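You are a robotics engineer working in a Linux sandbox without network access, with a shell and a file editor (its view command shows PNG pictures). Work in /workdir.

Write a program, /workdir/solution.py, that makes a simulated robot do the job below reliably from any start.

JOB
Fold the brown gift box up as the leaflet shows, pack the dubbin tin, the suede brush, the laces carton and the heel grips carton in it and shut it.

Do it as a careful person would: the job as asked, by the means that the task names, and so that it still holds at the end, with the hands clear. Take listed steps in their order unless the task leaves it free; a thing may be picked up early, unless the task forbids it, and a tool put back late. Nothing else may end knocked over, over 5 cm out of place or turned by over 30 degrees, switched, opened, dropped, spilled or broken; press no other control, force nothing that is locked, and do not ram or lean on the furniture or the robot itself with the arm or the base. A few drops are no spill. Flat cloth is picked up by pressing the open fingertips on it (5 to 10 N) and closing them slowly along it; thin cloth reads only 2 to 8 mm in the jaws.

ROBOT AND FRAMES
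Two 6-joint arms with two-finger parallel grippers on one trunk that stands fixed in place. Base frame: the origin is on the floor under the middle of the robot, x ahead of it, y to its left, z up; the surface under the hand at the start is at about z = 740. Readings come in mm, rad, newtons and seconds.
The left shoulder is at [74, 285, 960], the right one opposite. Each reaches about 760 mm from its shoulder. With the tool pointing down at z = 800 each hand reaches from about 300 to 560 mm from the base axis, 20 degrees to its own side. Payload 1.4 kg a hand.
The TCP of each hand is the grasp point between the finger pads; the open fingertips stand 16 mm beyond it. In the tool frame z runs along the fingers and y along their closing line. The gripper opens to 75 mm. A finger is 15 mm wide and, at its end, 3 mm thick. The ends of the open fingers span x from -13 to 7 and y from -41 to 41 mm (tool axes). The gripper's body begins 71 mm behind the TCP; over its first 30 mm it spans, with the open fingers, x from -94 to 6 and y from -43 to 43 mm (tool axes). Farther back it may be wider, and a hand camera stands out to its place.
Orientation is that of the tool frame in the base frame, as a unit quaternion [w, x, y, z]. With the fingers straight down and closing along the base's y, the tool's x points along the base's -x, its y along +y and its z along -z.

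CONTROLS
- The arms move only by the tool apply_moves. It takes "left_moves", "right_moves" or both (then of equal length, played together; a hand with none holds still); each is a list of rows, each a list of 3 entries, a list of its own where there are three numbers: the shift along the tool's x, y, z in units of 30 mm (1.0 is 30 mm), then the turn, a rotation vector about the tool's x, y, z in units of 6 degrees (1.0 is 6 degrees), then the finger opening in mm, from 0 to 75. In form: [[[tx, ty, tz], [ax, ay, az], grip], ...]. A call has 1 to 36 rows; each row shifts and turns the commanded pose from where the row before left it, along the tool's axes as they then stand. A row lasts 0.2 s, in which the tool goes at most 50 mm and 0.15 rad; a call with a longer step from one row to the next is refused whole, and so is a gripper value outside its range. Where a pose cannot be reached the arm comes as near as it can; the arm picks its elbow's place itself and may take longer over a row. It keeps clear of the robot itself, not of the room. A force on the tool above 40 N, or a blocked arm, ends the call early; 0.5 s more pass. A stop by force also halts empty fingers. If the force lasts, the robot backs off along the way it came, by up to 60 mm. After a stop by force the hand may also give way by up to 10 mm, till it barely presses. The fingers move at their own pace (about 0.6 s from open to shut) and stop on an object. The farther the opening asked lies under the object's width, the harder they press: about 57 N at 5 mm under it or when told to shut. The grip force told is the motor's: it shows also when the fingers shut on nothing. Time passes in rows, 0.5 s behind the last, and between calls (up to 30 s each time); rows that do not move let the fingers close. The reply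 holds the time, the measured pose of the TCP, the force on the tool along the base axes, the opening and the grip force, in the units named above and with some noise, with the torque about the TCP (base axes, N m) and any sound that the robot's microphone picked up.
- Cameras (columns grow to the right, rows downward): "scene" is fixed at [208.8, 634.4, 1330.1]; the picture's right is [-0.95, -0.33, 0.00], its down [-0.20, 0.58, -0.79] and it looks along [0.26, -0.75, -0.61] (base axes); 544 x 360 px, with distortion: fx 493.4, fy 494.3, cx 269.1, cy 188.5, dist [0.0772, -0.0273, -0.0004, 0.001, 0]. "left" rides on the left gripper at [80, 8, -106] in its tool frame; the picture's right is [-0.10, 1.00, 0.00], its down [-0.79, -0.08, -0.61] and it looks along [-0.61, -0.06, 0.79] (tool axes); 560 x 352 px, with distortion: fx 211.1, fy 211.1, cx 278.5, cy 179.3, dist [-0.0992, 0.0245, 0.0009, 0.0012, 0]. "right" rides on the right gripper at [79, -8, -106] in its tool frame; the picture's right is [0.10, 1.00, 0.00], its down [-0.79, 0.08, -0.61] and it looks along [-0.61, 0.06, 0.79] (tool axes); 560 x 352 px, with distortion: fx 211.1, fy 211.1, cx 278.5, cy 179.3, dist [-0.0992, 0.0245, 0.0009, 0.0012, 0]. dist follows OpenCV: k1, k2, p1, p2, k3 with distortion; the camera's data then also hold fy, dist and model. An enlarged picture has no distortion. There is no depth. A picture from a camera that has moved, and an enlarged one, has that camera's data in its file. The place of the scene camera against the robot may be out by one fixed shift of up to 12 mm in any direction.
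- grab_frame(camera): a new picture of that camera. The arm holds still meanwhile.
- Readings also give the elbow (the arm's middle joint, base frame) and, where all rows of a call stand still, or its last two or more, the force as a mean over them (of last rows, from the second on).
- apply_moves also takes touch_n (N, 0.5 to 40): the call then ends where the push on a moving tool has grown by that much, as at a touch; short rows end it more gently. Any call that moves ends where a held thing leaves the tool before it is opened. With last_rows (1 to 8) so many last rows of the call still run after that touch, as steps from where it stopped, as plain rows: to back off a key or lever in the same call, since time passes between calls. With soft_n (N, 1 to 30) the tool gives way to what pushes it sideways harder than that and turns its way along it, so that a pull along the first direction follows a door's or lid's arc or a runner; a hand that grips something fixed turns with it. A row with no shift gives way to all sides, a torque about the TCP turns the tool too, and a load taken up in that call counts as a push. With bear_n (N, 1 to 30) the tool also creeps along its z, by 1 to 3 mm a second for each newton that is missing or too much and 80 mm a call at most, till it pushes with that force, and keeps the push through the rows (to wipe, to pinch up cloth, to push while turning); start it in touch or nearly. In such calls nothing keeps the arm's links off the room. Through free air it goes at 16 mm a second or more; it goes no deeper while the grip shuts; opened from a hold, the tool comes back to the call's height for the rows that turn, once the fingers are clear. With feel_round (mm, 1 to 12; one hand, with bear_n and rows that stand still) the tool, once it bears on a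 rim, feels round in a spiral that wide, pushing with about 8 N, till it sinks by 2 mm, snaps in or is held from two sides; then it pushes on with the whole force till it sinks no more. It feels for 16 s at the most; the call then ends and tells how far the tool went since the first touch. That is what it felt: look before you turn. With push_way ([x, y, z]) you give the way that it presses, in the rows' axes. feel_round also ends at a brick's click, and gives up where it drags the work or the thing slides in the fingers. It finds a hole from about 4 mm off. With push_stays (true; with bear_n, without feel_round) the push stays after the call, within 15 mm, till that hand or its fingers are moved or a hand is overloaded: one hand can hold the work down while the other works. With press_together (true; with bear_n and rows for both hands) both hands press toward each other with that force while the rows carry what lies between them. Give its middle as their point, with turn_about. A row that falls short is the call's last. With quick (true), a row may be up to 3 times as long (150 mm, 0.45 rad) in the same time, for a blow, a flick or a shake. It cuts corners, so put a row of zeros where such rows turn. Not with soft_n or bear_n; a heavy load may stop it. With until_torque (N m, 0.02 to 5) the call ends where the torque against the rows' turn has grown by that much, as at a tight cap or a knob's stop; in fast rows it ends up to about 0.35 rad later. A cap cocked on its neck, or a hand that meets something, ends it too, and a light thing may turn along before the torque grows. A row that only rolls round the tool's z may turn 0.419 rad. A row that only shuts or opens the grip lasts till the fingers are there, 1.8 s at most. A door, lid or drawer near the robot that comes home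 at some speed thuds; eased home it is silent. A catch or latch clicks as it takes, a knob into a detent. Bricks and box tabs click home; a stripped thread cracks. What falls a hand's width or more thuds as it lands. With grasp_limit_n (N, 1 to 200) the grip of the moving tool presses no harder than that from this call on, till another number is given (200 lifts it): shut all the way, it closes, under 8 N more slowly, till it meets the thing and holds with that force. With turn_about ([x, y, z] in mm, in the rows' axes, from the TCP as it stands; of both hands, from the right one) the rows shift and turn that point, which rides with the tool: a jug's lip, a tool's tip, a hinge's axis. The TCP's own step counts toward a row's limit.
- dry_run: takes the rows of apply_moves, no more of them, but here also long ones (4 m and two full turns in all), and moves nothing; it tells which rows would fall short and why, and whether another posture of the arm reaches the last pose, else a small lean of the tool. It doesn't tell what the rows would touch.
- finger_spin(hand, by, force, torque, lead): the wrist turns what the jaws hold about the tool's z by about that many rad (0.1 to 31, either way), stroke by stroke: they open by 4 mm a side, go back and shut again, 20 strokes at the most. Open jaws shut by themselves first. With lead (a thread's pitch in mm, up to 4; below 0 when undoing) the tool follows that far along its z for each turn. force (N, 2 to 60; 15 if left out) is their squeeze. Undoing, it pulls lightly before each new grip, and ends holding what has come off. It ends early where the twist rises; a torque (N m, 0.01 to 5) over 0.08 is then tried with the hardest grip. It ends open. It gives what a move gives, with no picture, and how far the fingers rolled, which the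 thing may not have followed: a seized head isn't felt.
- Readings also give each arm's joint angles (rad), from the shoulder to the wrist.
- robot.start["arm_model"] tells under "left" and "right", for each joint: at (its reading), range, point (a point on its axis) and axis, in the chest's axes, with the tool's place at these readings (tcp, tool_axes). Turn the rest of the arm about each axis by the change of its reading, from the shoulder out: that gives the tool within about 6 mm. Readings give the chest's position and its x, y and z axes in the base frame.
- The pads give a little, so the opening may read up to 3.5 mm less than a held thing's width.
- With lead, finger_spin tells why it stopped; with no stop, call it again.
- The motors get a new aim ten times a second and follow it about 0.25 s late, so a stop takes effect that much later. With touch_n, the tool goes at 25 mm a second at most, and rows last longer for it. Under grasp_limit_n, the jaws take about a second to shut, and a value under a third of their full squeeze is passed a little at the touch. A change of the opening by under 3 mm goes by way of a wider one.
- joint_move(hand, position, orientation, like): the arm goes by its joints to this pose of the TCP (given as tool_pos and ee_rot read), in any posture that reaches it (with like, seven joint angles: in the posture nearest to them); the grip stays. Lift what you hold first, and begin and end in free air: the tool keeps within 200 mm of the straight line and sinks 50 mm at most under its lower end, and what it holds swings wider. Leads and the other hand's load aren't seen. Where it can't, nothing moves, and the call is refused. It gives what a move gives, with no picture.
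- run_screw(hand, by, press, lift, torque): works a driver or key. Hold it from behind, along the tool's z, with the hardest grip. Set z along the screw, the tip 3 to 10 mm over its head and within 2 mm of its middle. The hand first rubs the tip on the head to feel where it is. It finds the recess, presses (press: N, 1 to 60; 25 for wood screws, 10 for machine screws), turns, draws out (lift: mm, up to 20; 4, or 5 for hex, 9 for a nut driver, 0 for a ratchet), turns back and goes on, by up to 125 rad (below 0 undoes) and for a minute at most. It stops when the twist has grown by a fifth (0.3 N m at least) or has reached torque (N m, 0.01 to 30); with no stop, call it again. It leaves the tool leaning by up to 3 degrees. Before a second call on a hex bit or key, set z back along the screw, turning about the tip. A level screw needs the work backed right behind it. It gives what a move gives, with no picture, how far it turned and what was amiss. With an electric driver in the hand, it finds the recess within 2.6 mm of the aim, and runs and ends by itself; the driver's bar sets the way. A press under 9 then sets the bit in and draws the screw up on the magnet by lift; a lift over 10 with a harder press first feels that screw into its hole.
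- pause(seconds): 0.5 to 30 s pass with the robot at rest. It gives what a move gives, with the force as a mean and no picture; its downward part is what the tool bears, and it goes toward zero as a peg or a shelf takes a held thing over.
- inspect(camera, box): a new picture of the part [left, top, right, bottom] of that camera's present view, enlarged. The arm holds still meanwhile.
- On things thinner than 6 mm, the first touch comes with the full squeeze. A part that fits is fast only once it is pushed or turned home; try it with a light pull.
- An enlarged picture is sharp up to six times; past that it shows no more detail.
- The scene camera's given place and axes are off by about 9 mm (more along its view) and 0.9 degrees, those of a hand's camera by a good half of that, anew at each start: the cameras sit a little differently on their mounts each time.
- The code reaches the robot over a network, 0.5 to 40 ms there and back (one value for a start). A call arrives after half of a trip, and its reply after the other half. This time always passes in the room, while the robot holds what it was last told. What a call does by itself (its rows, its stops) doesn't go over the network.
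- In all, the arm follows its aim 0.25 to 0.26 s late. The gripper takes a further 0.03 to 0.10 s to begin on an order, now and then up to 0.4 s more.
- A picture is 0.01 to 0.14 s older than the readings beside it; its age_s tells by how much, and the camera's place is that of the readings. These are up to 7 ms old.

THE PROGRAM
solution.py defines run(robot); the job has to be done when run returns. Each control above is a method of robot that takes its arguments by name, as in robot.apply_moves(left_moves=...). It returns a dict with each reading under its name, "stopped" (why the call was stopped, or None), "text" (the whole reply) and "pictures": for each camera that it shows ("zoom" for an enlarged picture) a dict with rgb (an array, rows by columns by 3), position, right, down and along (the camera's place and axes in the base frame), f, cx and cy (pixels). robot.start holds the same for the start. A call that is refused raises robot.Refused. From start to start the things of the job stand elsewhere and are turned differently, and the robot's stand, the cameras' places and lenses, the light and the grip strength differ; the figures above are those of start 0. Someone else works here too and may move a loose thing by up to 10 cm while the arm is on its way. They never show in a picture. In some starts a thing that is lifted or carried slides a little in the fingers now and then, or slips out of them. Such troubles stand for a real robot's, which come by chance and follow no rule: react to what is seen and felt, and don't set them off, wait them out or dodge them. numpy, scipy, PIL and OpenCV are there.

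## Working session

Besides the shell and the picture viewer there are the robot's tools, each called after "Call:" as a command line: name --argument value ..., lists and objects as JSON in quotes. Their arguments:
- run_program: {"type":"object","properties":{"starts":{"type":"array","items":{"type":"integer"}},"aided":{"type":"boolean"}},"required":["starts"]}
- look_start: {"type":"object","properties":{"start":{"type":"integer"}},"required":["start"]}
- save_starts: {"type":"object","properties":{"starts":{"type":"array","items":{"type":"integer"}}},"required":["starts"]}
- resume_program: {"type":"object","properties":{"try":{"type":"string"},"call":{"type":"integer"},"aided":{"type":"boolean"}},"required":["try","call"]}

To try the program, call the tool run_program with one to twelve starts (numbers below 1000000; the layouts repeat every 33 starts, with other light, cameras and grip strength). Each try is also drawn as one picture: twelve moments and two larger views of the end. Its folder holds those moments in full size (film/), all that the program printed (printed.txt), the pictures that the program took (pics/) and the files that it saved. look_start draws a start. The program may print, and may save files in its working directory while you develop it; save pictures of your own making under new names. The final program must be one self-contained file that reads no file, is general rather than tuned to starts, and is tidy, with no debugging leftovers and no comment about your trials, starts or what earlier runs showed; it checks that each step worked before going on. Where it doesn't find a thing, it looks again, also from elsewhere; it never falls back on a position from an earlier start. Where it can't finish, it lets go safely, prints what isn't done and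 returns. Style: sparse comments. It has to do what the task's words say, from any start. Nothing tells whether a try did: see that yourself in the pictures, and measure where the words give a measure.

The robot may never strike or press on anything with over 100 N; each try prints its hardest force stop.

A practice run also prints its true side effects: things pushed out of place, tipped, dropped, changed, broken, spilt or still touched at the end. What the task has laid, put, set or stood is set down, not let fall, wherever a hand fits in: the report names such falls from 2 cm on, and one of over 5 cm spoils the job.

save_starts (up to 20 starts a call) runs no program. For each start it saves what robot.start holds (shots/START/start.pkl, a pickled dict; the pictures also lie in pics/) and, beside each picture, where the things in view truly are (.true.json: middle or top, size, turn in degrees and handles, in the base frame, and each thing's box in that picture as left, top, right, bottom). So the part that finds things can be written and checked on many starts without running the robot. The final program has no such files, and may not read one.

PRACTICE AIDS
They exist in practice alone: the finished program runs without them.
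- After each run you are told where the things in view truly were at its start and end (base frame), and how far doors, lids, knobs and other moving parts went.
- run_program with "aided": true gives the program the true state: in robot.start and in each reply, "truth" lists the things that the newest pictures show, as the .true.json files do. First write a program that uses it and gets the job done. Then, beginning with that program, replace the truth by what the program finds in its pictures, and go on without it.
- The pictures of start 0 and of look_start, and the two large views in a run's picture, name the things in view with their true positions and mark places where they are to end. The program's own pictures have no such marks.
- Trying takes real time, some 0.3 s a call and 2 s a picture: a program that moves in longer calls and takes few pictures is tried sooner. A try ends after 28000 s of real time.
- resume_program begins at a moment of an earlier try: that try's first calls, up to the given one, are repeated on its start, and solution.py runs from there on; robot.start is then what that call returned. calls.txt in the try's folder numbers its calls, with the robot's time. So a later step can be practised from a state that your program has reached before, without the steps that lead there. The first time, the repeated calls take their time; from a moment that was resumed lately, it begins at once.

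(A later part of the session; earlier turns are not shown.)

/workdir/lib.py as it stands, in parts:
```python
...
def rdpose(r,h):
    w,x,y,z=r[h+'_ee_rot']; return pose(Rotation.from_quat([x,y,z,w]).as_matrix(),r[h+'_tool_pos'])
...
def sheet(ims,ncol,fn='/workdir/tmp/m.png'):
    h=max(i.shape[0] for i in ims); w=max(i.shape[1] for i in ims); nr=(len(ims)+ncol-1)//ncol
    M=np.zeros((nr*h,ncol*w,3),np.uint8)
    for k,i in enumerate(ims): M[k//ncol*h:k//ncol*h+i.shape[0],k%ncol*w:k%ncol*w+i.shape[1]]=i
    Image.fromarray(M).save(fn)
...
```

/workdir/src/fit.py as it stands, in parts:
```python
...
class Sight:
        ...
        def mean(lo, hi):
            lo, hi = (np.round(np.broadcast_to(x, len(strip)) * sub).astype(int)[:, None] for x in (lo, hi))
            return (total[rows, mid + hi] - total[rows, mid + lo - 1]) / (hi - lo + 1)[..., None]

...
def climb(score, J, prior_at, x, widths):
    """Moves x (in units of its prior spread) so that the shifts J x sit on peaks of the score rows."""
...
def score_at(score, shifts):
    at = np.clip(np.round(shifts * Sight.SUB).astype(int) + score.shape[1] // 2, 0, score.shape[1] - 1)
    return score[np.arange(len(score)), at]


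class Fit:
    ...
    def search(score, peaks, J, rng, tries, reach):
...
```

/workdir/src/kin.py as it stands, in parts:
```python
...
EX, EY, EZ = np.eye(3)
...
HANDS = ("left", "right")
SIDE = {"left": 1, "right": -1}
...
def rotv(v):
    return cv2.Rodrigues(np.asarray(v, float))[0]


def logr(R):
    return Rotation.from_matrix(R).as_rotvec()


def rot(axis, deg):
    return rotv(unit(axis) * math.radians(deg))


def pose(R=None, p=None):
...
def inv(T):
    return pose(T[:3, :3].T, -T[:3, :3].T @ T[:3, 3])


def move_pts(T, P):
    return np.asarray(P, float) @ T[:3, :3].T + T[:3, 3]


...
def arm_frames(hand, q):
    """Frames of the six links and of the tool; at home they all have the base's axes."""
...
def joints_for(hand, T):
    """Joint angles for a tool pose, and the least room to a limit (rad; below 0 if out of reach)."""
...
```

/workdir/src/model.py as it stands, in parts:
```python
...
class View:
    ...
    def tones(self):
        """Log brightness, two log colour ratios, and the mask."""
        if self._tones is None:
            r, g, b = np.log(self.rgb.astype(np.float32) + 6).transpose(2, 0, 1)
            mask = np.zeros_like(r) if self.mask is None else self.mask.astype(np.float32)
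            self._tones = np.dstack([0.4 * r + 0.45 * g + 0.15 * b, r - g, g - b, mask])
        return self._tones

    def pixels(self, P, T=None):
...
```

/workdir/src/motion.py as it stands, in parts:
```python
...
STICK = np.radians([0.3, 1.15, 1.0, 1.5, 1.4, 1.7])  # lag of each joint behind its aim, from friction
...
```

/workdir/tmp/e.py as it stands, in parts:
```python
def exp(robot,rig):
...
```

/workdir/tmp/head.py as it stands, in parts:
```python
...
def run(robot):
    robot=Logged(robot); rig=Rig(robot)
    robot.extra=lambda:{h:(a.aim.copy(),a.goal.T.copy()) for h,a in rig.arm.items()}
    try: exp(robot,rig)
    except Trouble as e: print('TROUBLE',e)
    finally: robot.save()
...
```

View /workdir/start0/pics/000_scene.png

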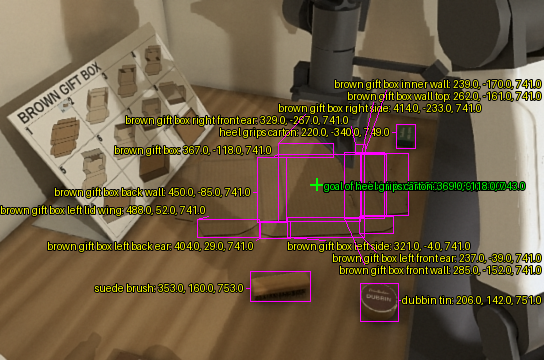

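```bash
cd /workdir; ls runs pics tmp; cat tmp/f1.py; ls shots/4/pics; python3 -c "
import json
d=json.load(open('shots/4/pics/000_scene.true.json'))
for t in (d if isinstance(d,list) else d.get('things',d)): print(t)
"
```

```text
pics:

runs:
003_start5
004_start7
005_start10
006_start4
006_start5
007_start4
008_start4
009_start4
010_start4
011_start4

tmp:
all0.png
all1.png
all2.png
cal.pkl
e.py
f1.py
geo.py
head.py
id.py
id2.py
kin0.py
kt.py
m.png
ov.py
rect.png
rect.py
s0_left.png
s0_right.png
s0_scene.png
t1.py
t2.py
from lib import *
out=[]
for run in sys.argv[1:]:
  L=pickle.load(open(run+'/log.pkl','rb'))
  B=true_box(L[0][2]['truth'],pose,rot,EZ); ims=[]
  for i,h,v,T,last,r,C in hand_views(L):
    t0=time.time()
    def scene(x): return [inv(B)@pose(None,T[:3,3]+x[3:])@pose(rotv(np.radians(x[:3])))@pose(None,-T[:3,3])@v.T],{}
    f=Fit([v],scene,[3,3,3,5,5,4])
    print(i,h,f.x,f.sigma,f.count,round(f.quality,2),round(time.time()-t0,2))
    ims.append(draw(v,scene(f.x)[0][0],{}))
    out.append((run,h,np.array(last[h+'_joint angles'])[[0,1,3,4,5,6]],T,v.T,B@scene(f.x)[0][0],f.quality,f.sigma,C[h],f.H))
sheet(ims[0:6]+ims[16:22],3)
pickle.dump(out,open('tmp/cal.pkl','wb'))
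000_left.json
000_left.png
000_left.true.json
000_right.json
000_right.png
000_right.true.json
000_scene.json
000_scene.png
000_scene.true.json
{'name': 'brown gift box', 'centre': [369.0, -44.0, 741.0], 'size': [203.0, 135.0, 3.0], 'yaw': -91.0, 'tilt': 0, 'foot_top_z': [740.0, 743.0], 'box': [216, 173, 316, 262]}
{'name': 'dubbin tin', 'centre': [432.0, 230.0, 751.0], 'size': [54.0, 54.0, 22.0], 'yaw': 20.0, 'tilt': 0, 'foot_top_z': [740.0, 762.0], 'box': [154, 291, 186, 324]}
{'name': 'brown gift box inside', 'top': [370.0, -44.0, 743.0], 'size': [176.0, 98.0], 'yaw': -91.0}
{'name': 'suede brush', 'centre': [327.0, 188.0, 753.0], 'size': [90.0, 28.0, 26.0], 'yaw': 8.0, 'tilt': 0, 'foot_top_z': [740.0, 766.0], 'box': [207, 294, 260, 323]}
{'name': 'laces carton', 'centre': [494.0, -262.0, 749.0], 'size': [75.0, 30.0, 18.0], 'yaw': 38.0, 'tilt': 0, 'foot_top_z': [740.0, 758.0], 'box': [243, 132, 262, 142]}
{'name': 'heel grips carton', 'centre': [277.0, -295.0, 749.0], 'size': [62.0, 36.0, 18.0], 'yaw': 24.0, 'tilt': 0, 'foot_top_z': [740.0, 758.0]}
{'name': 'brown gift box right front ear', 'centre': [275.0, -165.0, 741.0], 'handles': [[254.0, -161.0, 741.0]], 'moves': 'turns', 'axis': [0.02, 1.0, 0.0], 'pivot': [302.0, -167.0, 741.0], 'now': -0.0, 'shut_open': [90.0, 0.0], 'box': [316, 178, 329, 195]}
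{'name': 'brown gift box right side', 'centre': [366.0, -168.0, 741.0], 'moves': 'turns', 'axis': [-1.0, 0.02, 0.0], 'pivot': [367.0, -146.0, 741.0], 'now': 0.0, 'shut_open': [90.0, 0.0], 'box': [295, 169, 323, 191]}
{'name': 'brown gift box front wall', 'centre': [279.0, -43.0, 741.0], 'moves': 'turns', 'axis': [0.02, 1.0, 0.0], 'pivot': [301.0, -43.0, 741.0], 'now': -0.0, 'shut_open': [90.0, 0.0], 'box': [277, 191, 332, 271]}
{'name': 'brown gift box wall top', 'centre': [255.0, -42.0, 741.0], 'moves': 'turns', 'axis': [0.02, 1.0, 0.0], 'pivot': [258.0, -42.0, 741.0], 'now': -0.0, 'shut_open': [90.0, 0.0], 'box': [297, 204, 333, 271]}
{'name': 'brown gift box inner wall', 'centre': [230.0, -41.0, 741.0], 'handles': [[217.0, -41.0, 741.0]], 'moves': 'turns', 'axis': [0.02, 1.0, 0.0], 'pivot': [251.0, -42.0, 741.0], 'now': 0.0, 'shut_open': [90.0, 0.0], 'box': [301, 208, 344, 277]}
{'name': 'brown gift box left front ear', 'centre': [280.0, 80.0, 741.0], 'handles': [[259.0, 72.0, 741.0]], 'moves': 'turns', 'axis': [0.02, 1.0, 0.0], 'pivot': [307.0, 81.0, 741.0], 'now': -0.0, 'shut_open': [90.0, 0.0], 'box': [266, 262, 301, 285]}
{'name': 'brown gift box right back ear', 'centre': [455.0, -169.0, 741.0], 'handles': [[473.0, -165.0, 741.0]], 'moves': 'turns', 'axis': [-0.02, -1.0, 0.0], 'pivot': [430.0, -169.0, 741.0], 'now': 0.0, 'shut_open': [90.0, 0.0], 'box': [243, 163, 256, 170]}
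{'name': 'brown gift box left side', 'centre': [371.0, 79.0, 741.0], 'moves': 'turns', 'axis': [1.0, -0.02, 0.0], 'pivot': [371.0, 57.0, 741.0], 'now': 0.0, 'shut_open': [90.0, 0.0], 'box': [206, 237, 275, 278]}
{'name': 'brown gift box back wall', 'centre': [458.0, -46.0, 741.0], 'moves': 'turns', 'axis': [-0.02, -1.0, 0.0], 'pivot': [436.0, -46.0, 741.0], 'now': -0.0, 'shut_open': [90.0, 0.0], 'box': [197, 167, 261, 237]}
{'name': 'brown gift box left back ear', 'centre': [460.0, 77.0, 741.0], 'handles': [[478.0, 67.0, 741.0]], 'moves': 'turns', 'axis': [-0.02, -1.0, 0.0], 'pivot': [435.0, 78.0, 741.0], 'now': 0.0, 'shut_open': [90.0, 0.0], 'box': [188, 229, 217, 253]}
```

```bash
cd /workdir; sed -i 's/f=Fit(\[v\],scene,\[3,3,3,5,5,4\])/f=max((Fit([v],scene,s,tries=12000) for s in ([3,3,3,5,5,4],[4.5,4.5,4,8,8,6])),key=lambda f:f.quality)/' tmp/f1.py; ./py tmp/f1.py runs/006_start4 runs/006_start5 | cut -c1-150
```

```text
5 left [-0.3 -4.  -2.1  6.4 -7.1 -7.5] [0.3 0.2 0.1 0.4 0.9 0.5] 288 0.44 0.35
6 left [-0.4 -3.6 -2.1  8.3 -6.8 -7.4] [0.3 0.2 0.2 0.4 1.1 1. ] 169 0.47 0.16
8 left [ 1.9 -4.2 -0.9  3.3 -4.4 -3.2] [0.4 0.2 0.1 0.6 1.4 0.7] 288 0.51 0.27
9 left [ 1.3 -4.3 -1.3  4.  -2.  -3.5] [0.3 0.2 0.1 0.5 1.2 0.8] 182 0.54 0.2
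11 left [ 0.3 -3.9 -1.2  4.7 -5.4 -0.3] [0.4 0.3 0.2 0.9 1.7 0.9] 207 0.56 0.19
13 left [ 0.9 -4.9 -0.7  4.7 -9.3 -6.3] [0.3 0.2 0.1 0.6 1.  0.9] 303 0.49 0.29
15 left [ 0.7 -4.1 -1.5  4.6 -2.7 -2. ] [0.3 0.2 0.1 0.6 1.2 0.5] 258 0.54 0.23
17 left [  0.6  -5.   -1.1   1.8  -5.3 -11.4] [0.4 0.3 0.1 0.9 1.4 0.6] 260 0.49 0.25
19 left [ 2.  -3.9 -0.7  1.4 -1.6 -0.1] [0.3 0.3 0.1 0.5 0.7 0.8] 206 0.51 0.22
21 left [ 1.  -4.  -0.   5.7 -1.6  2.8] [0.3 0.3 0.2 0.9 0.9 1. ] 213 0.51 0.2
23 left [ 0.7 -5.1 -1.4  5.  -1.9 -7.8] [0.4 0.3 0.1 0.6 1.1 0.6] 203 0.53 0.22
25 left [ 0.5 -3.2 -1.4  3.9 -5.5 -1.4] [0.2 0.1 0.1 0.3 0.6 0.4] 300 0.49 0.28
27 left [-0.5 -4.  -1.6  6.7 -7.1 -4.8] [0.3 0.2 0.1 0.4 0.9 0.5] 279 0.46 0.24
29 left [ 1.4 -4.4 -0.8  5.6 -6.2 -6.7] [0.3 0.2 0.1 0.6 0.6 0.6] 225 0.5 0.21
31 left [ 0.  -3.3 -2.   6.7 -6.6 -1.8] [0.3 0.2 0.2 0.5 1.  0.5] 224 0.42 0.22
33 left [ 0.6 -4.3 -0.8  3.9 -8.5 -1.2] [0.2 0.2 0.2 0.5 0.8 0.4] 264 0.52 0.24
37 right [-0.9  0.7 -2.9  3.6 -2.7  1.3] [0.3 0.2 0.1 0.8 0.9 0.6] 271 0.56 0.24
38 right [-2.1  0.5 -3.2  1.6  1.1  5.2] [0.5 0.3 0.3 1.3 2.4 1.5] 123 0.54 0.13
40 right [-0.4  0.5 -2.5  3.1 -5.7 -0. ] [0.3 0.2 0.1 0.3 0.6 0.3] 256 0.45 0.25
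41 right [-0.4  0.4 -2.5  3.8 -6.6 -1.2] [0.3 0.2 0.2 0.5 0.9 0.6] 116 0.38 0.13
43 right [-0.7 -0.7 -3.2  6.3  0.2 -0.1] [0.3 0.2 0.1 0.4 0.8 0.3] 209 0.51 0.19
45 right [-1.4  1.4 -2.9  3.7 -3.8 -0.7] [0.5 0.2 0.2 0.6 1.4 0.5] 192 0.5 0.19
47 right [-1.  -0.5 -3.4  4.3  0.3 -0.5] [0.5 0.2 0.1 0.6 1.9 0.6] 292 0.51 0.27
49 right [ 0.2 -0.  -2.7  1.3 -1.5  2.3] [0.3 0.2 0.1 0.4 0.7 0.5] 189 0.56 0.18
51 right [-0.8  0.4 -3.2  4.  -5.9 -0.3] [0.3 0.2 0.1 0.5 0.7 0.5] 193 0.45 0.17
53 right [ 0.5  1.2 -2.5  1.1 -0.6  1.6] [0.2 0.2 0.1 0.5 0.5 0.5] 300 0.57 0.28
55 right [-0.7 -0.9 -2.8  6.2 -3.8  1.1] [0.3 0.1 0.1 0.4 0.8 0.4] 279 0.53 0.27
57 right [ 0.3 -1.1 -3.4  4.   0.1 -0.3] [0.3 0.2 0.1 0.4 1.  0.7] 228 0.49 0.25
59 right [-1.5  0.2 -2.8  3.4  0.7  2.2] [0.3 0.2 0.1 0.4 0.5 0.8] 224 0.5 0.22
61 right [ 0.2 -1.2 -2.9  5.5 -3.   0.8] [0.2 0.1 0.1 0.4 0.5 0.3] 240 0.49 0.23
63 right [ 0.6 -1.3 -2.9  3.9 -0.1 -0.3] [0.3 0.2 0.2 0.7 1.3 0.6] 234 0.57 0.23
65 right [-0.7  0.6 -2.6  5.6 -0.9  1.7] [0.2 0.2 0.2 0.5 0.4 0.6] 196 0.49 0.19
5 left [  6.    1.5   0.6  11.1  19.  -12.9] [0.4 0.2 0.1 0.6 1.3 0.8] 293 0.51 0.3
6 left [  6.5   1.7   1.2   8.8  14.9 -10.4] [0.3 0.2 0.2 0.7 1.4 1.2] 199 0.43 0.21
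8 left [ 3.7  1.2  1.4  8.8 10.9 -6.3] [0.4 0.3 0.2 0.8 1.6 1. ] 212 0.55 0.2
9 left [ 3.6  1.9  2.3  9.2  6.9 -4. ] [0.4 0.3 0.3 0.9 1.9 1.3] 126 0.49 0.14
11 left [  6.5   0.4   2.   13.   12.4 -14.3] [0.3 0.3 0.1 0.6 0.9 0.9] 291 0.5 0.26
13 left [ 4.5  0.5 -0.6 10.6 17.2 -7.6] [0.3 0.2 0.1 0.6 1.3 0.6] 245 0.52 0.24
15 left [  6.3   3.5   1.7   0.9  16.6 -13.4] [0.3 0.2 0.1 0.5 0.6 0.7] 184 0.47 0.19
17 left [ 4.1  2.2  2.4 10.7 15.8 -9.8] [0.3 0.2 0.1 0.5 0.6 1. ] 191 0.48 0.17
19 left [  5.3  -0.1   0.2   7.4  15.2 -19.3] [0.4 0.2 0.1 0.4 0.9 0.4] 217 0.49 0.21
21 left [ 4.7  0.9  2.  19.9 11.7  0.2] [0.4 0.2 0.2 0.3 1.3 0.7] 247 0.4 0.24
23 left [  6.8   1.    1.2   6.7  12.1 -13.2] [0.2 0.2 0.1 0.5 0.4 0.7] 229 0.5 0.22
25 left [ 3.8  0.7  0.4 19.1 11.  -0.8] [0.4 0.2 0.2 0.4 1.  0.8] 230 0.46 0.23
27 left [  6.7   0.8   1.5  13.6  19.  -13.6] [0.2 0.2 0.1 0.4 0.7 0.4] 272 0.49 0.26
29 left [  4.6   0.5   1.8  10.4   2.7 -12. ] [0.5 0.2 0.2 0.8 1.7 0.7] 209 0.53 0.23
31 left [ 5.6  1.1 -1.1  5.  13.4 -9.8] [0.3 0.1 0.1 0.4 0.7 0.7] 275 0.45 0.26
33 left [ 4.7  1.1  2.3  8.   9.6 -7.9] [0.3 0.3 0.1 0.8 0.3 0.8] 227 0.47 0.26
37 right [ -2.    1.1   2.6  -5.1 -10.   -5.1] [0.5 0.3 0.2 0.6 1.  0.6] 160 0.43 0.16
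38 right [-2.6  2.6  2.5 -5.1 -9.8 -1.1] [0.6 0.6 0.4 1.  1.4 2.9] 80 0.45 0.1
40 right [-1.1  2.1  1.   0.9 -2.4 -7.5] [0.2 0.2 0.2 0.6 0.6 0.4] 304 0.53 0.27
41 right [-1.6  1.9  1.2  2.2 -0.8 -6.8] [0.3 0.1 0.2 0.7 1.6 0.6] 164 0.53 0.16
43 right [-0.1  0.8  3.3 -3.3 -5.6 -1.7] [0.3 0.1 0.1 0.4 0.8 0.4] 282 0.51 0.26
45 right [-1.4  3.1  0.3 -1.4 -8.6  0.1] [0.4 0.3 0.1 0.5 1.1 1. ] 239 0.43 0.23
47 right [-1.5  0.4  1.9 -0.8 -5.4 -2.3] [0.3 0.3 0.1 0.5 0.4 0.8] 216 0.48 0.2
49 right [ -0.2   2.9   2.1   3.1 -10.4  -3. ] [0.5 0.3 0.1 0.8 1.6 0.7] 254 0.49 0.26
51 right [-1.6  2.8  3.6 -5.8 -7.4 -0.7] [0.2 0.2 0.1 0.4 0.5 0.3] 238 0.46 0.23
53 right [-1.   2.9  1.6 -1.7 -7.7 -7.9] [0.3 0.2 0.2 0.8 1.3 0.6] 222 0.54 0.21
55 right [-0.1  0.4  1.3  4.  -2.3 -3.4] [0.2 0.2 0.1 0.6 0.4 0.6] 229 0.45 0.22
57 right [-0.4  2.   3.  -2.1 -5.8 -3.9] [0.2 0.2 0.1 0.4 0.5 0.3] 266 0.47 0.25
59 right [ -1.4   2.3   1.2   1.1 -12.2  -2.5] [0.2 0.2 0.1 0.3 0.4 0.4] 193 0.42 0.19
61 right [-1.3  0.2  3.9 -5.7 -9.6 -3.9] [0.3 0.3 0.1 0.4 0.5 0.5] 252 0.43 0.23
63 right [-0.6  2.7  0.7 -4.2 -8.1 -1.1] [0.3 0.2 0.3 0.4 0.7 0.3] 141 0.45 0.14
65 right [ -2.2   1.6   3.3  -7.8  -0.7 -10.1] [0.3 0.2 0.1 0.4 0.7 0.5] 194 0.5 0.18
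```

```bash
cd /workdir; cat > tmp/k2.py <<'E'
from lib import *
np.set_printoptions(precision=2)
D=pickle.load(open('tmp/cal.pkl','rb'))
def resid(T,Tc,Ttrue,Tpred):
    # perturbation about TCP in base axes
    E=Ttrue@inv(Tpred)
    p=T[:3,3]
    return np.r_[np.degrees(logr(E[:3,:3])),move_pts(E,p)-p]
for run in('runs/006_start4','runs/006_start5'):
  for h in HANDS:
    d=[x for x in D if x[0]==run and x[1]==h]
    for model in('off','off+back','off+back+grav'):
      def pred(x,e):
        _,_,q,T,Tc,Tt,qual,sig,(aim,goal),H=e
        qa,_=joints_for(h,aim)
        way=np.clip((qa-q)/STICK,-1,1)
        dq=np.radians(x[:6])
        if 'back' in model: dq=dq+np.radians(x[15:21])*way
        if 'grav' in model:
            F=arm_frames(h,q); s=SIDE[h]; axes=(-s*EZ,EY,EY,EY,s*EX,s*EZ)
            com=move_pts(F[-1],(-40,0,-90))
            g=np.array([np.cross(f[:3,:3]@a,com-f[:3,3])@(-EZ) for f,a in zip(F,axes)])/np.array([400,400,300,100,100,100])
            dq=dq+np.radians(x[21:27])*g
        M=inv(arm_frames(h,q)[-1])@Tc
        P=arm_frames(h,q+dq)[-1]@M@pose(rotv(np.radians(x[6:9])),x[9:12])
        B=pose(None,(369,-44,0))@pose(rot(EZ,x[12]),(x[13],x[14],0))@pose(None,(-369,44,0))
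        return B@P
      prior=np.r_[[2.5]*6,[.4]*3,[3]*3,.3,.3,.3,[.5]*6,[1]*6]
      def f(x,raw=False):
        out=[]
        for e in d:
            r=resid(e[3],e[4],e[5],pred(x,e))
            if raw: out.append(r)
            else:
                sig=e[7]; out.append(r/np.sqrt(sig**2+np.array([.1,.1,.1,.5,.5,.5])**2))
        return np.array(out) if raw else np.r_[np.concatenate(out),x/prior]
      s=least_squares(f,np.zeros(27),loss='soft_l1',f_scale=2)
      r=f(s.x,True); x=s.x
      print(run[-6:],h,model,'rms',np.sqrt((r**2).mean(0)),'\n   dq',x[:6],'mount',x[6:12],'box',x[12:15],'back',x[15:21],'grav',x[21:27])
E
./py tmp/k2.py
```

```text
Traceback (most recent call last):
  File "/workdir/tmp/k2.py", line 37, in <module>
    s=least_squares(f,np.zeros(27),loss='soft_l1',f_scale=2)
  File "/workdir/tmp/k2.py", line 32, in f
    r=resid(e[3],e[4],e[5],pred(x,e))
                           ~~~~^^^^^
  File "/workdir/tmp/k2.py", line 14, in pred
    _,_,q,T,Tc,Tt,qual,sig,(aim,goal),H=e
                           ^^^^^^^^^^
ValueError: too many values to unpack (expected 2)
```

```bash
cd /workdir; sed -i 's/(aim,goal),H=e/aim,H=e/' tmp/k2.py; ./py tmp/k2.py
```

```text
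start4 left off rms [0.51 0.32 0.32 1.3  1.58 1.24] 
   dq [ 1.34 -0.66  2.06 -3.98  2.56 -1.58] mount [-0.5   0.16  0.16 -0.54  0.52  3.82] box [ 0.88 -0.13  0.04] back [0. 0. 0. 0. 0. 0.] grav [0. 0. 0. 0. 0. 0.]
start4 left off+back rms [0.4  0.24 0.25 0.93 1.54 1.28] 
   dq [ 1.2  -0.18  1.37 -3.39  2.47 -1.49] mount [-0.84 -0.    0.05 -0.07  0.16  2.81] box [ 0.76 -0.27  0.19] back [-0.25 -0.01 -0.04 -0.18 -0.26 -0.23] grav [0. 0. 0. 0. 0. 0.]
start4 left off+back+grav rms [0.39 0.24 0.25 0.89 1.53 1.16] 
   dq [ 1.2  -1.07  2.2  -3.43  2.53 -1.5 ] mount [-0.8   0.02  0.06 -0.21 -0.58  3.45] box [ 0.75 -0.21  0.13] back [-0.25 -0.05 -0.02 -0.11 -0.22 -0.23] grav [-0.    0.7  -0.91  0.52  0.48  0.34]
start4 right off rms [0.58 0.32 0.34 1.09 1.5  1.46] 
   dq [-0.24 -0.01  0.75 -0.88  0.28  2.74] mount [-0.14 -0.27 -0.15 -0.    4.56 -0.49] box [0.   0.17 0.14] back [0. 0. 0. 0. 0. 0.] grav [0. 0. 0. 0. 0. 0.]
start4 right off+back rms [0.5  0.17 0.23 0.96 1.14 1.32] 
   dq [-0.23  0.18  0.23 -0.5   0.23  2.66] mount [-0.2  -0.31 -0.12 -0.61  3.35 -0.35] box [ 0.04 -0.05 -0.05] back [-0.17 -0.19 -0.15 -0.45 -0.17 -0.28] grav [0. 0. 0. 0. 0. 0.]
start4 right off+back+grav rms [0.48 0.15 0.23 0.92 1.14 1.25] 
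   dq [-0.25 -0.59  0.18 -0.31  0.18  2.61] mount [-0.24 -0.31 -0.12 -0.65  2.58  0.37] box [ 0.02 -0.02 -0.02] back [-0.17 -0.19 -0.13 -0.4  -0.13 -0.28] grav [ 0.    0.7  -0.06  0.37  0.43  0.51]
start5 left off rms [1.21 0.88 0.84 2.98 4.75 2.54] 
   dq [-0.52  2.1  -2.08  3.77  2.72 -0.42] mount [0.68 0.67 0.4  0.48 4.82 4.85] box [ 0.25  0.55 -0.85] back [0. 0. 0. 0. 0. 0.] grav [0. 0. 0. 0. 0. 0.]
start5 left off+back rms [0.52 0.57 0.45 2.37 3.17 2.38] 
   dq [-0.61  3.17 -3.87  5.01  2.29 -1.2 ] mount [-0.    0.2   0.05  2.73  4.58  4.53] box [ 0.95  0.36 -0.6 ] back [-0.48 -0.17 -0.3  -1.17 -0.83 -0.86] grav [0. 0. 0. 0. 0. 0.]
start5 left off+back+grav rms [0.5  0.4  0.43 2.07 3.03 1.97] 
   dq [-0.71  1.31 -6.49  5.06  2.02 -1.42] mount [-0.03  0.38  0.2   2.13  1.98  6.98] box [ 1.08  0.36 -0.59] back [-0.44 -0.19 -0.1  -1.18 -0.55 -0.86] grav [0.   1.18 3.03 0.81 1.54 0.21]
start5 right off rms [0.99 0.79 1.06 2.21 2.22 2.14] 
   dq [-0.21  0.68 -0.54  1.81  0.05 -1.87] mount [ 0.42  0.2   0.23 -2.52 -1.04  1.7 ] box [0.81 0.69 0.34] back [0. 0. 0. 0. 0. 0.] grav [0. 0. 0. 0. 0. 0.]
start5 right off+back rms [0.61 0.59 0.3  1.24 1.69 1.71] 
   dq [-0.38  0.67 -0.98  2.05 -0.06 -2.02] mount [ 0.19  0.22  0.26 -3.11 -3.12  2.33] box [0.68 0.45 0.24] back [-0.37 -0.18  0.06 -0.64 -0.65 -1.31] grav [0. 0. 0. 0. 0. 0.]
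start5 right off+back+grav rms [0.58 0.5  0.31 0.88 1.66 1.83] 
   dq [-0.48  0.71 -1.86  2.48 -0.24 -2.4 ] mount [ 0.05  0.12  0.19 -3.29 -5.02  3.39] box [0.46 0.26 0.13] back [-0.39 -0.11  0.03 -0.59 -0.7  -1.32] grav [-0.   -0.08  0.55  0.9   0.04  0.34]
```

```bash
cd /workdir; cat > tmp/v1.py <<'E'
from lib import *
ims=[]
for s in (0,3,5,8,12,20):
    S=pickle.load(open(f'shots/{s}/start.pkl','rb'))
    for h in HANDS:
        v=View(S['pictures'][h]); T=rdpose(S,h); w=S[h+'_gripper_width']
        im=cv2.resize(v.rgb[100:260,150:410],None,fx=2,fy=2,interpolation=cv2.INTER_CUBIC)
        for sg in(1,-1):
            p=v.pixels(move_pts(T,(0,sg*w/2,16)))
            cv2.circle(im,(int((p[0]-150+.5)*2),int((p[1]-100+.5)*2)),2,(255,0,0),-1)
        ims.append(im)
sheet(ims,3)
E
./py tmp/v1.py
```

```text
(no output)
```

View /workdir/tmp/m.png

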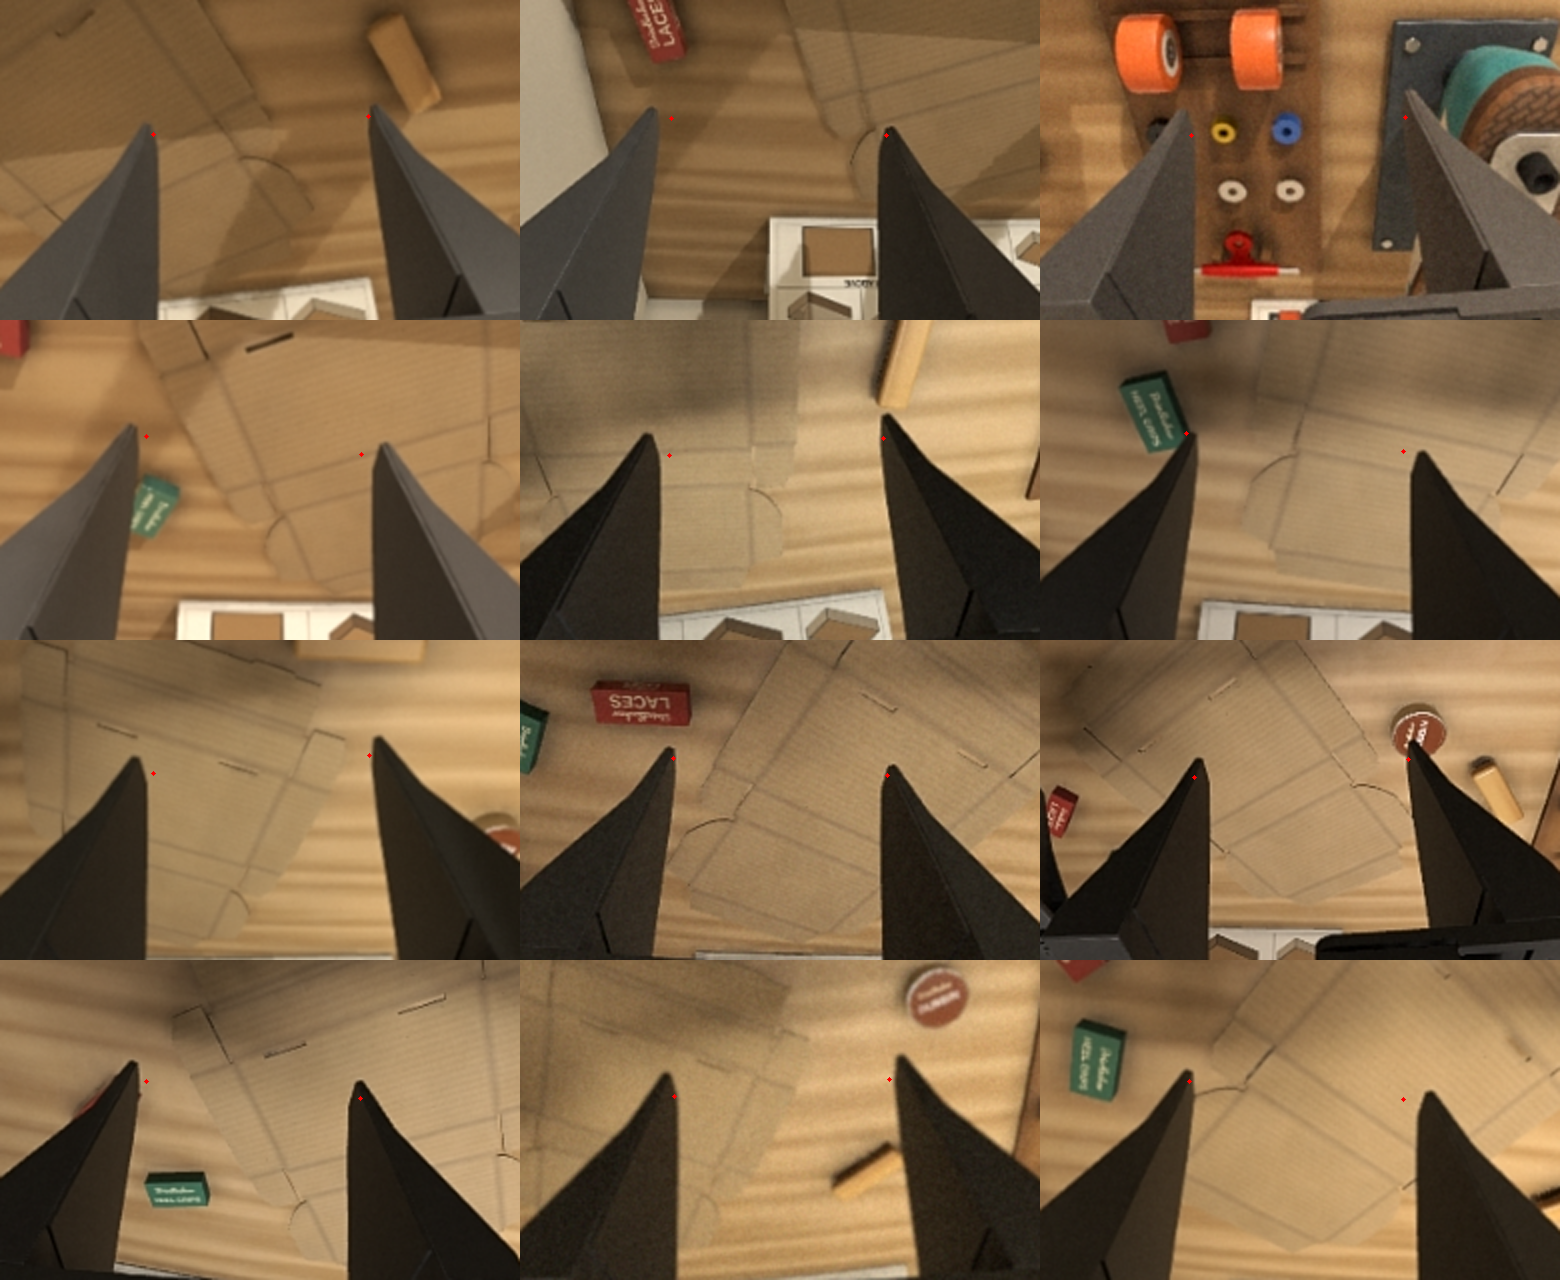

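```bash
cd /workdir; cat > tmp/v2.py <<'E'
from lib import *
np.set_printoptions(precision=2)
data=[]
for s in range(33):
    S=pickle.load(open(f'shots/{s}/start.pkl','rb'))
    for h in HANDS:
        v=View(S['pictures'][h]); T=rdpose(S,h); data.append((s,h,v,inv(T)@v.T,S[h+'_gripper_width']))
print([ (d[3][:3,3].round(1).tolist()) for d in data[:6]],[round(d[4],1) for d in data[:10]],[d[2].f[0] for d in data[:10]])
# mean fingerness on planes
def fing(v):
    t=v.tones(); c=t[...,1]+t[...,2]
    return c,t[...,0]
xs=np.arange(-100,15,.5); zs=np.arange(-75,25,.5)
acc=0
for s,h,v,M,w in data:
    c,b=fing(v)
    for sg in(1,-1):
        X,Z=np.meshgrid(xs,zs); P=np.stack([X,np.full_like(X,sg*w/2),Z],-1)
        px=v.pixels(P,M).astype(np.float32)
        acc=acc+cv2.remap(v.rgb.astype(np.float32),px,None,cv2.INTER_LINEAR)
A=(acc/132)
ys=np.arange(-10,40,.5); acc=0
for s,h,v,M,w in data:
    for sg in(1,-1):
        Y,Z=np.meshgrid(ys,zs); P=np.stack([np.full_like(Y,6),sg*(w/2+Y),Z],-1)
        px=v.pixels(P,M).astype(np.float32)
        acc=acc+cv2.remap(v.rgb.astype(np.float32),px,None,cv2.INTER_LINEAR)
Bm=acc/132
sheet([cv2.resize(np.clip(np.hstack([A,Bm])*1.5,0,255).astype(np.uint8),None,fx=4,fy=4)],1)
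E
./py tmp/v2.py
```

```text
[[79.2, 7.1, -106.2], [79.7, -8.7, -106.3], [78.9, 7.8, -106.0], [78.9, -9.3, -106.5], [80.3, 8.2, -106.0], [79.7, -6.6, -106.0]] [75.1, 75.1, 75.1, 75.1, 74.9, 74.9, 75.0, 75.0, 75.0, 75.0] [np.float64(211.1), np.float64(211.1), np.float64(211.1), np.float64(211.1), np.float64(211.1), np.float64(211.1), np.float64(211.1), np.float64(211.1), np.float64(211.1), np.float64(211.1)]
```

View /workdir/tmp/m.png

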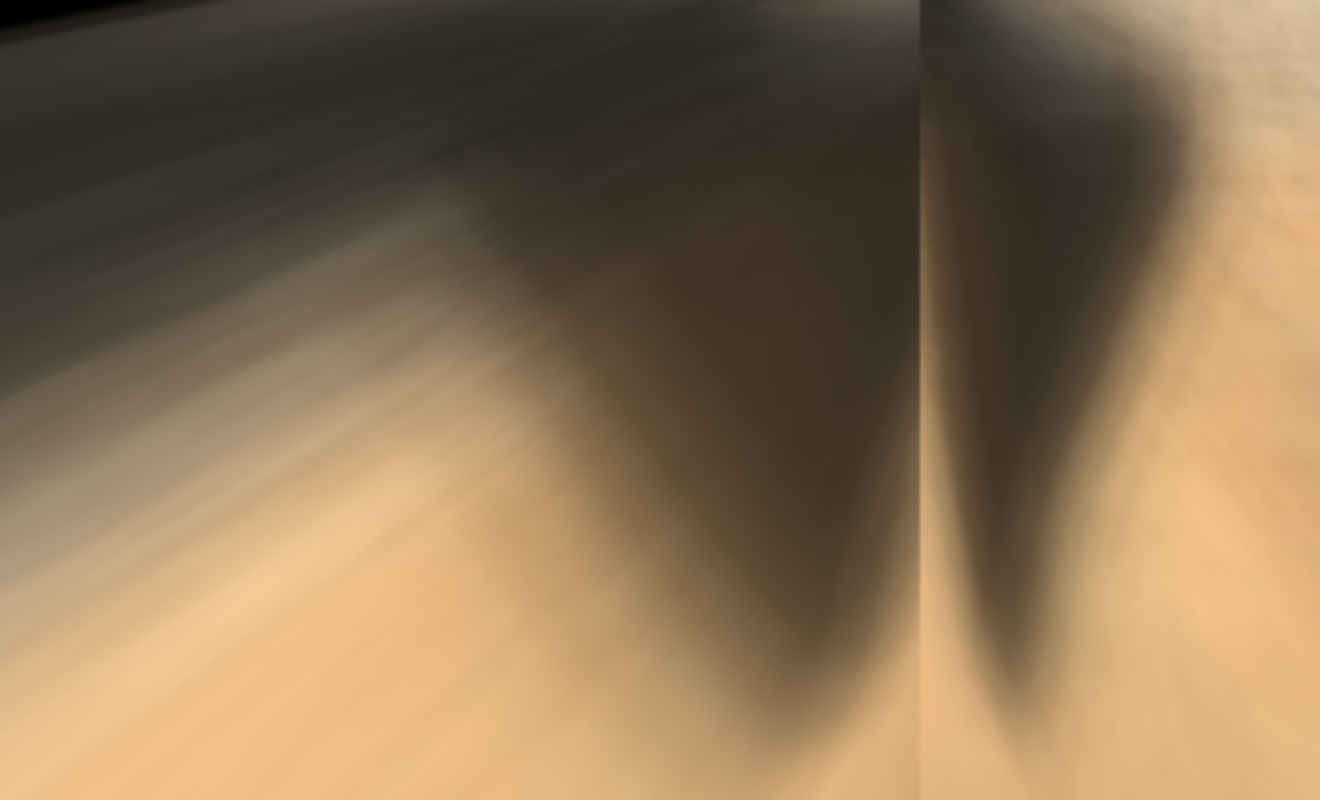

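```bash
cd /workdir; cat > tmp/v3.py <<'E'
from lib import *
np.set_printoptions(precision=1)
data=[]
for s in range(33):
    S=pickle.load(open(f'shots/{s}/start.pkl','rb'))
    for h in HANDS:
        v=View(S['pictures'][h]); T=rdpose(S,h); data.append((s,h,v,inv(T)@v.T,S[h+'_gripper_width']))
zi=np.array([-40,-32,-24,-16,-8,0,6,10,13.]); xi=np.interp(zi,[-47.5,-26,-2.5,15],[-40,-27.5,-15,-5])
zo=np.array([-54,-46,-38,-30,-22,-14,-6,0,6,10.]); yo=np.interp(zo,[-60,-41,-21,-5,7.5,12.5],[24.4,18.7,10.6,6.2,3.7,3])
tipx=np.array([4.0])
def marks(w):
    P=[];D=[];N=[]
    for sg in(1,-1):
        for k in range(len(zi)):
            P.append((xi[k],sg*w/2,zi[k])); D.append((np.gradient(xi,zi)[k],0,1)); N.append((-1,0,0))
        for k in range(len(zo)):
            P.append((6,sg*(w/2+yo[k]),zo[k])); D.append((0,sg*np.gradient(yo,zo)[k],1)); N.append((0,sg,0))
        P.append((tipx[0],sg*(w/2+1.3),16)); D.append((0,1,0)); N.append((1,0,0))
    return np.array(P),np.array(D),np.array(N)
spread=np.array([.4,.4,.4,3.5,3.5,3.5])
def cam(M,x): return M@pose(rotv(np.radians(x[:3]*spread[:3])),x[3:]*spread[3:])
def fit(v,M,w):
    P,D,N=marks(w); x=np.zeros(6); rng=np.random.default_rng(0)
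    for stage,reach in enumerate((28,6)):
        px=v.pixels(P,cam(M,x)); t=v.pixels(P+.1*D,cam(M,x))-px; t/=np.linalg.norm(t,axis=1)[:,None]; n=t[:,::-1]*(1,-1)
        out=((v.pixels(P+.1*N,cam(M,x))-px)*n).sum(1)*10; n*=np.sign(out)[:,None]
        s=np.arange(-(reach+2)*2,(reach+2)*2+1)/2
        g=(px[:,None,None]+np.linspace(-1.2,1.2,3)[None,:,None,None]*t[:,None,None]+s[:,None]*n[:,None,None]).astype(np.float32)
        st=cv2.remap(v.tones(),g.reshape(-1,len(s),2),None,cv2.INTER_LINEAR).reshape(len(P),3,len(s),4).mean(1)
        lin=np.exp(st[...,0]); ch=st[...,1]+st[...,2]
        d=(lin[:,6:-2]-lin[:,2:-6])/(lin[:,8:]+lin[:,:-8])*2
        dc=(ch*lin)[:,6:-2]-(ch*lin)[:,2:-6]; dc/=(lin[:,8:]+lin[:,:-8])/2
        r=np.maximum(0.5*d+dc,0)
        score=r/(r+.3)*(r/np.maximum(ndimage.maximum_filter1d(r,9,1),1e-6))**4
        J=np.array([((v.pixels(P,cam(M,x+e))-px)*n).sum(1)/.02 for e in np.eye(6)*.02]).T
        if stage==0: step=Fit.search(score-.7*score.mean(1,keepdims=True),score,J,rng,3000,reach)
        else: step,H=climb(score,J,-x,np.zeros(6),(2,1.2,.8))
        x=x+step
    ss=s[4:-4]; wgt=score*np.exp(-.5*((ss-(J@step)[:,None])/2.)**2)
    res=(wgt@ss/(wgt.sum(1)+1e-9)-J@step)/abs(out)
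    return x,res,score_at(score,J@step).mean()
for it in range(5):
    R=[fit(v,M,w) for s,h,v,M,w in data]
    X=np.array([r[0] for r in R])*spread; res=np.median([r[1] for r in R],0).reshape(2,-1).mean(0); q=np.array([r[2] for r in R])
    print(it,'mean',X.mean(0).round(2),'std',X.std(0).round(2),'q',np.sort(q)[[0,3,10,33]].round(2).tolist(),'res',res)
    # remove the mean camera error from the profile
    m=X.mean(0)/spread; extra=0
    for s,h,v,M,w in data[:2]:
        P,D,N=marks(w); px=v.pixels(P,M); t=v.pixels(P+.1*D,M)-px; n=t[:,::-1]*(1,-1); n/=np.linalg.norm(n,axis=1)[:,None]
        extra=extra+(((v.pixels(P,cam(M,m))-px)*n).sum(1)/(((v.pixels(P+.1*N,M)-px)*n).sum(1)*10)).reshape(2,-1).mean(0)/2
    res=res+extra
    xi-=res[:len(zi)]; yo+=res[len(zi):-1]; tipx+=res[-1]
print(zi,xi,zo,yo,tipx,sep='\n')
ims=[]
for k in np.argsort(q)[[0,1,2,3,4,30]]:
    s,h,v,M,w=data[k]; im=cv2.resize(v.rgb[120:300,130:430],None,fx=2,fy=2,interpolation=cv2.INTER_CUBIC)
    for p in v.pixels(marks(w)[0],cam(M,R[k][0])): cv2.circle(im,(int((p[0]-130+.5)*2),int((p[1]-120+.5)*2)),1,(255,0,0),-1)
    ims.append(im)
sheet(ims,3)
E
./py tmp/v3.py
```

```text
0 mean [-0.  -0.  -0.  -0.1  0.7 -0.3] std [0.1 0.1 0.  2.3 2.4 1.5] q [0.10999999940395355, 0.11999999731779099, 0.17000000178813934, 0.28999999165534973] res [ 2.1  2.9  3.1  2.5  2.4  1.6  0.3 -0.3 -1.1  0.8  0.6  0.1  0.  -0.  -0.7 -0.3 -0.1  0.1  0.   0.2]
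1 mean [-0.  -0.   0.  -0.2  0.5 -0.4] std [0.1 0.1 0.1 2.3 2.7 2.2] q [0.12999999523162842, 0.1599999964237213, 0.23000000417232513, 0.4399999976158142] res [ 1.8  1.7  1.2  1.1  1.   0.9  0.5 -0.2 -0.3  0.1  0.2  0.1 -0.   0.  -0.1 -0.1 -0.  -0.1 -0.  -0.1]
2 mean [-0.  -0.   0.  -0.1  0.2 -0.4] std [0.1 0.1 0.1 2.3 2.7 2.4] q [0.12999999523162842, 0.15000000596046448, 0.2199999988079071, 0.4699999988079071] res [ 1.6  0.7  0.7  0.5  0.3  0.3  0.4  0.2  0.  -0.1  0.1 -0.  -0.  -0.  -0.  -0.1 -0.1 -0.  -0.  -0.1]
3 mean [-0.  -0.   0.  -0.2  0.1 -0.2] std [0.1 0.1 0.1 2.3 2.6 2.5] q [0.10999999940395355, 0.17000000178813934, 0.23000000417232513, 0.4699999988079071] res [ 0.9  0.2  0.2  0.3  0.1 -0.   0.1  0.1  0.1  0.  -0.  -0.  -0.  -0.  -0.  -0.  -0.  -0.  -0.  -0. ]
4 mean [-0.  -0.   0.  -0.1  0.1 -0.2] std [0.1 0.1 0.1 2.3 2.7 2.5] q [0.10999999940395355, 0.1599999964237213, 0.2199999988079071, 0.49000000953674316] res [ 1.   0.1  0.2  0.1  0.2  0.1 -0.1 -0.   0.   0.1 -0.  -0.  -0.  -0.  -0.  -0.  -0.  -0.  -0.  -0. ]
[-40. -32. -24. -16.  -8.   0.   6.  10.  13.]
[-44.  -37.6 -32.8 -27.7 -22.9 -17.8 -12.8  -9.2  -6.3]
[-54. -46. -38. -30. -22. -14.  -6.   0.   6.  10.]
[24.5 22.1 18.8 15.4 12.1  8.8  6.8  5.7  4.6  3.9]
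[5.7]
```

View /workdir/tmp/m.png

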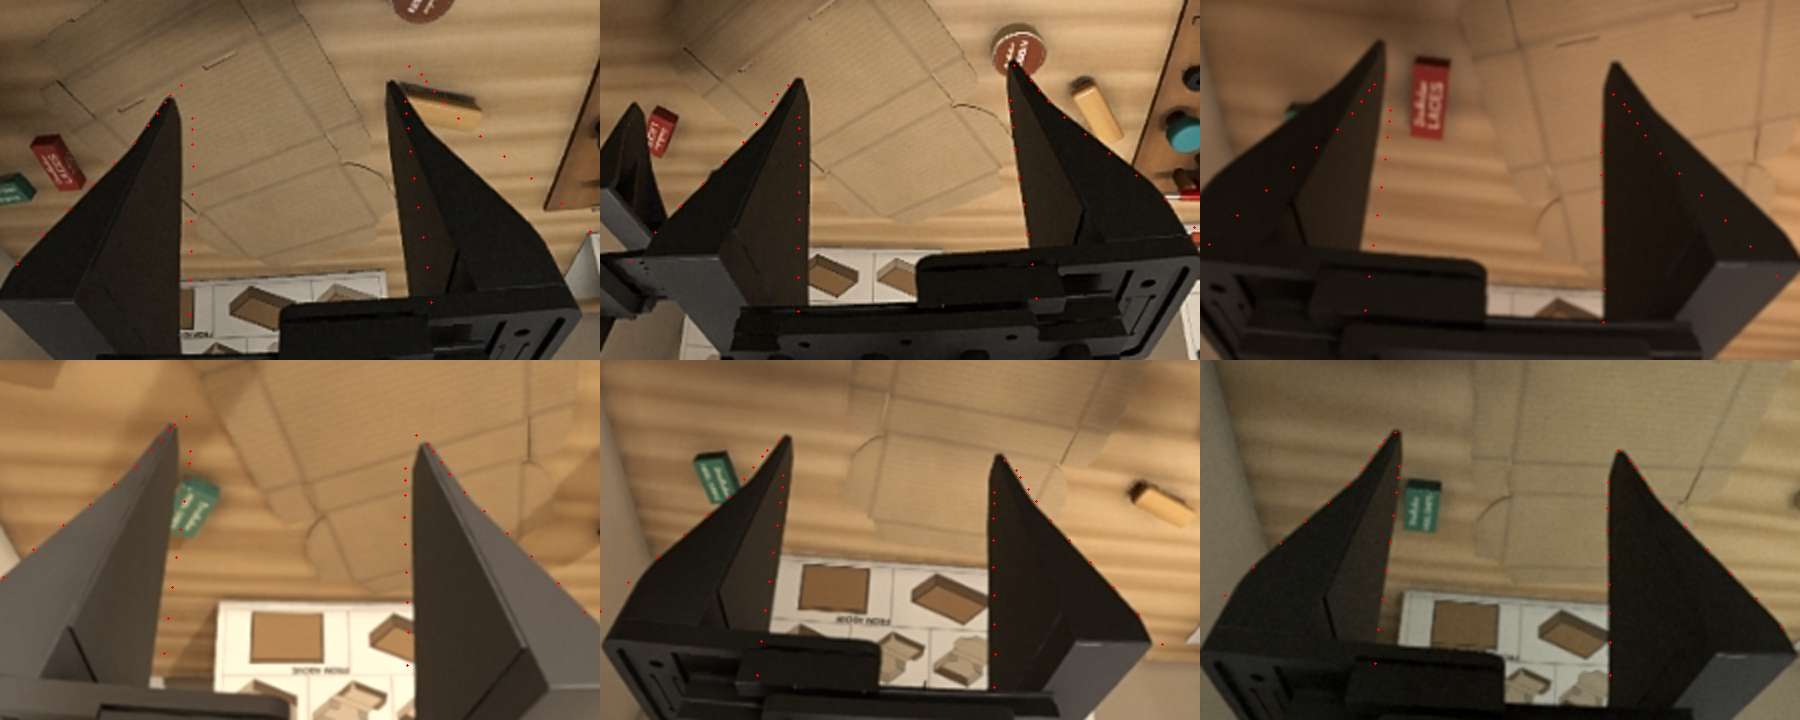

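```bash
cd /workdir; python3 - <<'E'
s=open('tmp/v3.py').read()
s=s.replace("xi=np.interp(zi,[-47.5,-26,-2.5,15],[-40,-27.5,-15,-5])","xi=np.array([-43,-37.6,-32.8,-27.7,-22.9,-17.8,-12.8,-9.2,-6.3])")
s=s.replace("yo=np.interp(zo,[-60,-41,-21,-5,7.5,12.5],[24.4,18.7,10.6,6.2,3.7,3])","yo=np.array([24.5,22.1,18.8,15.4,12.1,8.8,6.8,5.7,4.6,3.9])").replace("[4.0]","[5.7]")
s=s.replace("spread=np.array([.4,.4,.4,3.5,3.5,3.5])","spread=np.array([.5,.5,.5,4.5,4.5,4.5])")
s=s.replace("step=Fit.search(score-.7*score.mean(1,keepdims=True),score,J,rng,3000,reach)","score,J=np.tile(score,(4,1)),np.tile(J,(4,1)); step=Fit.search(score-.7*score.mean(1,keepdims=True),score*2,J,rng,6000,reach)")
s=s.replace("climb(score,J,-x,np.zeros(6),(2,1.2,.8))","climb(np.tile(score,(6,1))*2,np.tile(J,(6,1)),-x,np.zeros(6),(2,1.2,.8))").replace("(28,6)","(36,6)")
open('tmp/v3.py','w').write(s)
E
./py tmp/v3.py
```

```text
0 mean [ 0.1  0.1  0.  -0.2  0.5 -0.5] std [0.2 0.3 0.3 3.  3.2 6. ] q [0.27000001072883606, 0.46000000834465027, 0.5400000214576721, 0.6100000143051147] res [ 1.3  0.8  0.   0.  -0.2 -0.2 -0.4 -0.4 -0.2 -0.2 -0.  -0.1 -0.  -0.  -0.  -0.1 -0.  -0.   0.  -0.1]
1 mean [ 0.1  0.1  0.  -0.2  0.1 -0. ] std [0.2 0.3 0.3 3.  3.2 6. ] q [0.27000001072883606, 0.4699999988079071, 0.550000011920929, 0.6200000047683716] res [ 0.4  0.   0.1  0.1  0.  -0.1 -0.1 -0.1 -0.1 -0.3 -0.1 -0.1 -0.  -0.1 -0.  -0.  -0.  -0.  -0.  -0. ]
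2 mean [-0.   0.   0.  -0.2  0.   0. ] std [0.2 0.3 0.3 3.  3.2 6. ] q [0.27000001072883606, 0.46000000834465027, 0.5400000214576721, 0.6200000047683716] res [ 0.2  0.   0.1  0.  -0.  -0.  -0.  -0.  -0.  -0.1 -0.  -0.  -0.  -0.  -0.  -0.  -0.  -0.  -0.  -0. ]
3 mean [-0.   0.   0.  -0.2 -0.   0. ] std [0.2 0.3 0.3 3.  3.2 6. ] q [0.27000001072883606, 0.46000000834465027, 0.550000011920929, 0.6200000047683716] res [ 0.1  0.   0.   0.   0.  -0.   0.   0.   0.  -0.  -0.  -0.  -0.  -0.  -0.  -0.  -0.  -0.  -0.  -0. ]
4 mean [-0.   0.   0.  -0.2 -0.   0. ] std [0.2 0.3 0.3 3.  3.2 6. ] q [0.27000001072883606, 0.46000000834465027, 0.550000011920929, 0.6200000047683716] res [ 0. -0.  0.  0.  0.  0.  0.  0.  0. -0. -0. -0. -0. -0. -0. -0. -0. -0. -0. -0.]
[-40. -32. -24. -16.  -8.   0.   6.  10.  13.]
[-45.4 -38.9 -33.4 -28.2 -23.2 -18.  -12.9  -9.3  -6.7]
[-54. -46. -38. -30. -22. -14.  -6.   0.   6.  10.]
[24.2 22.3 19.  15.6 12.3  9.   6.8  5.7  4.7  3.9]
[6.]
```

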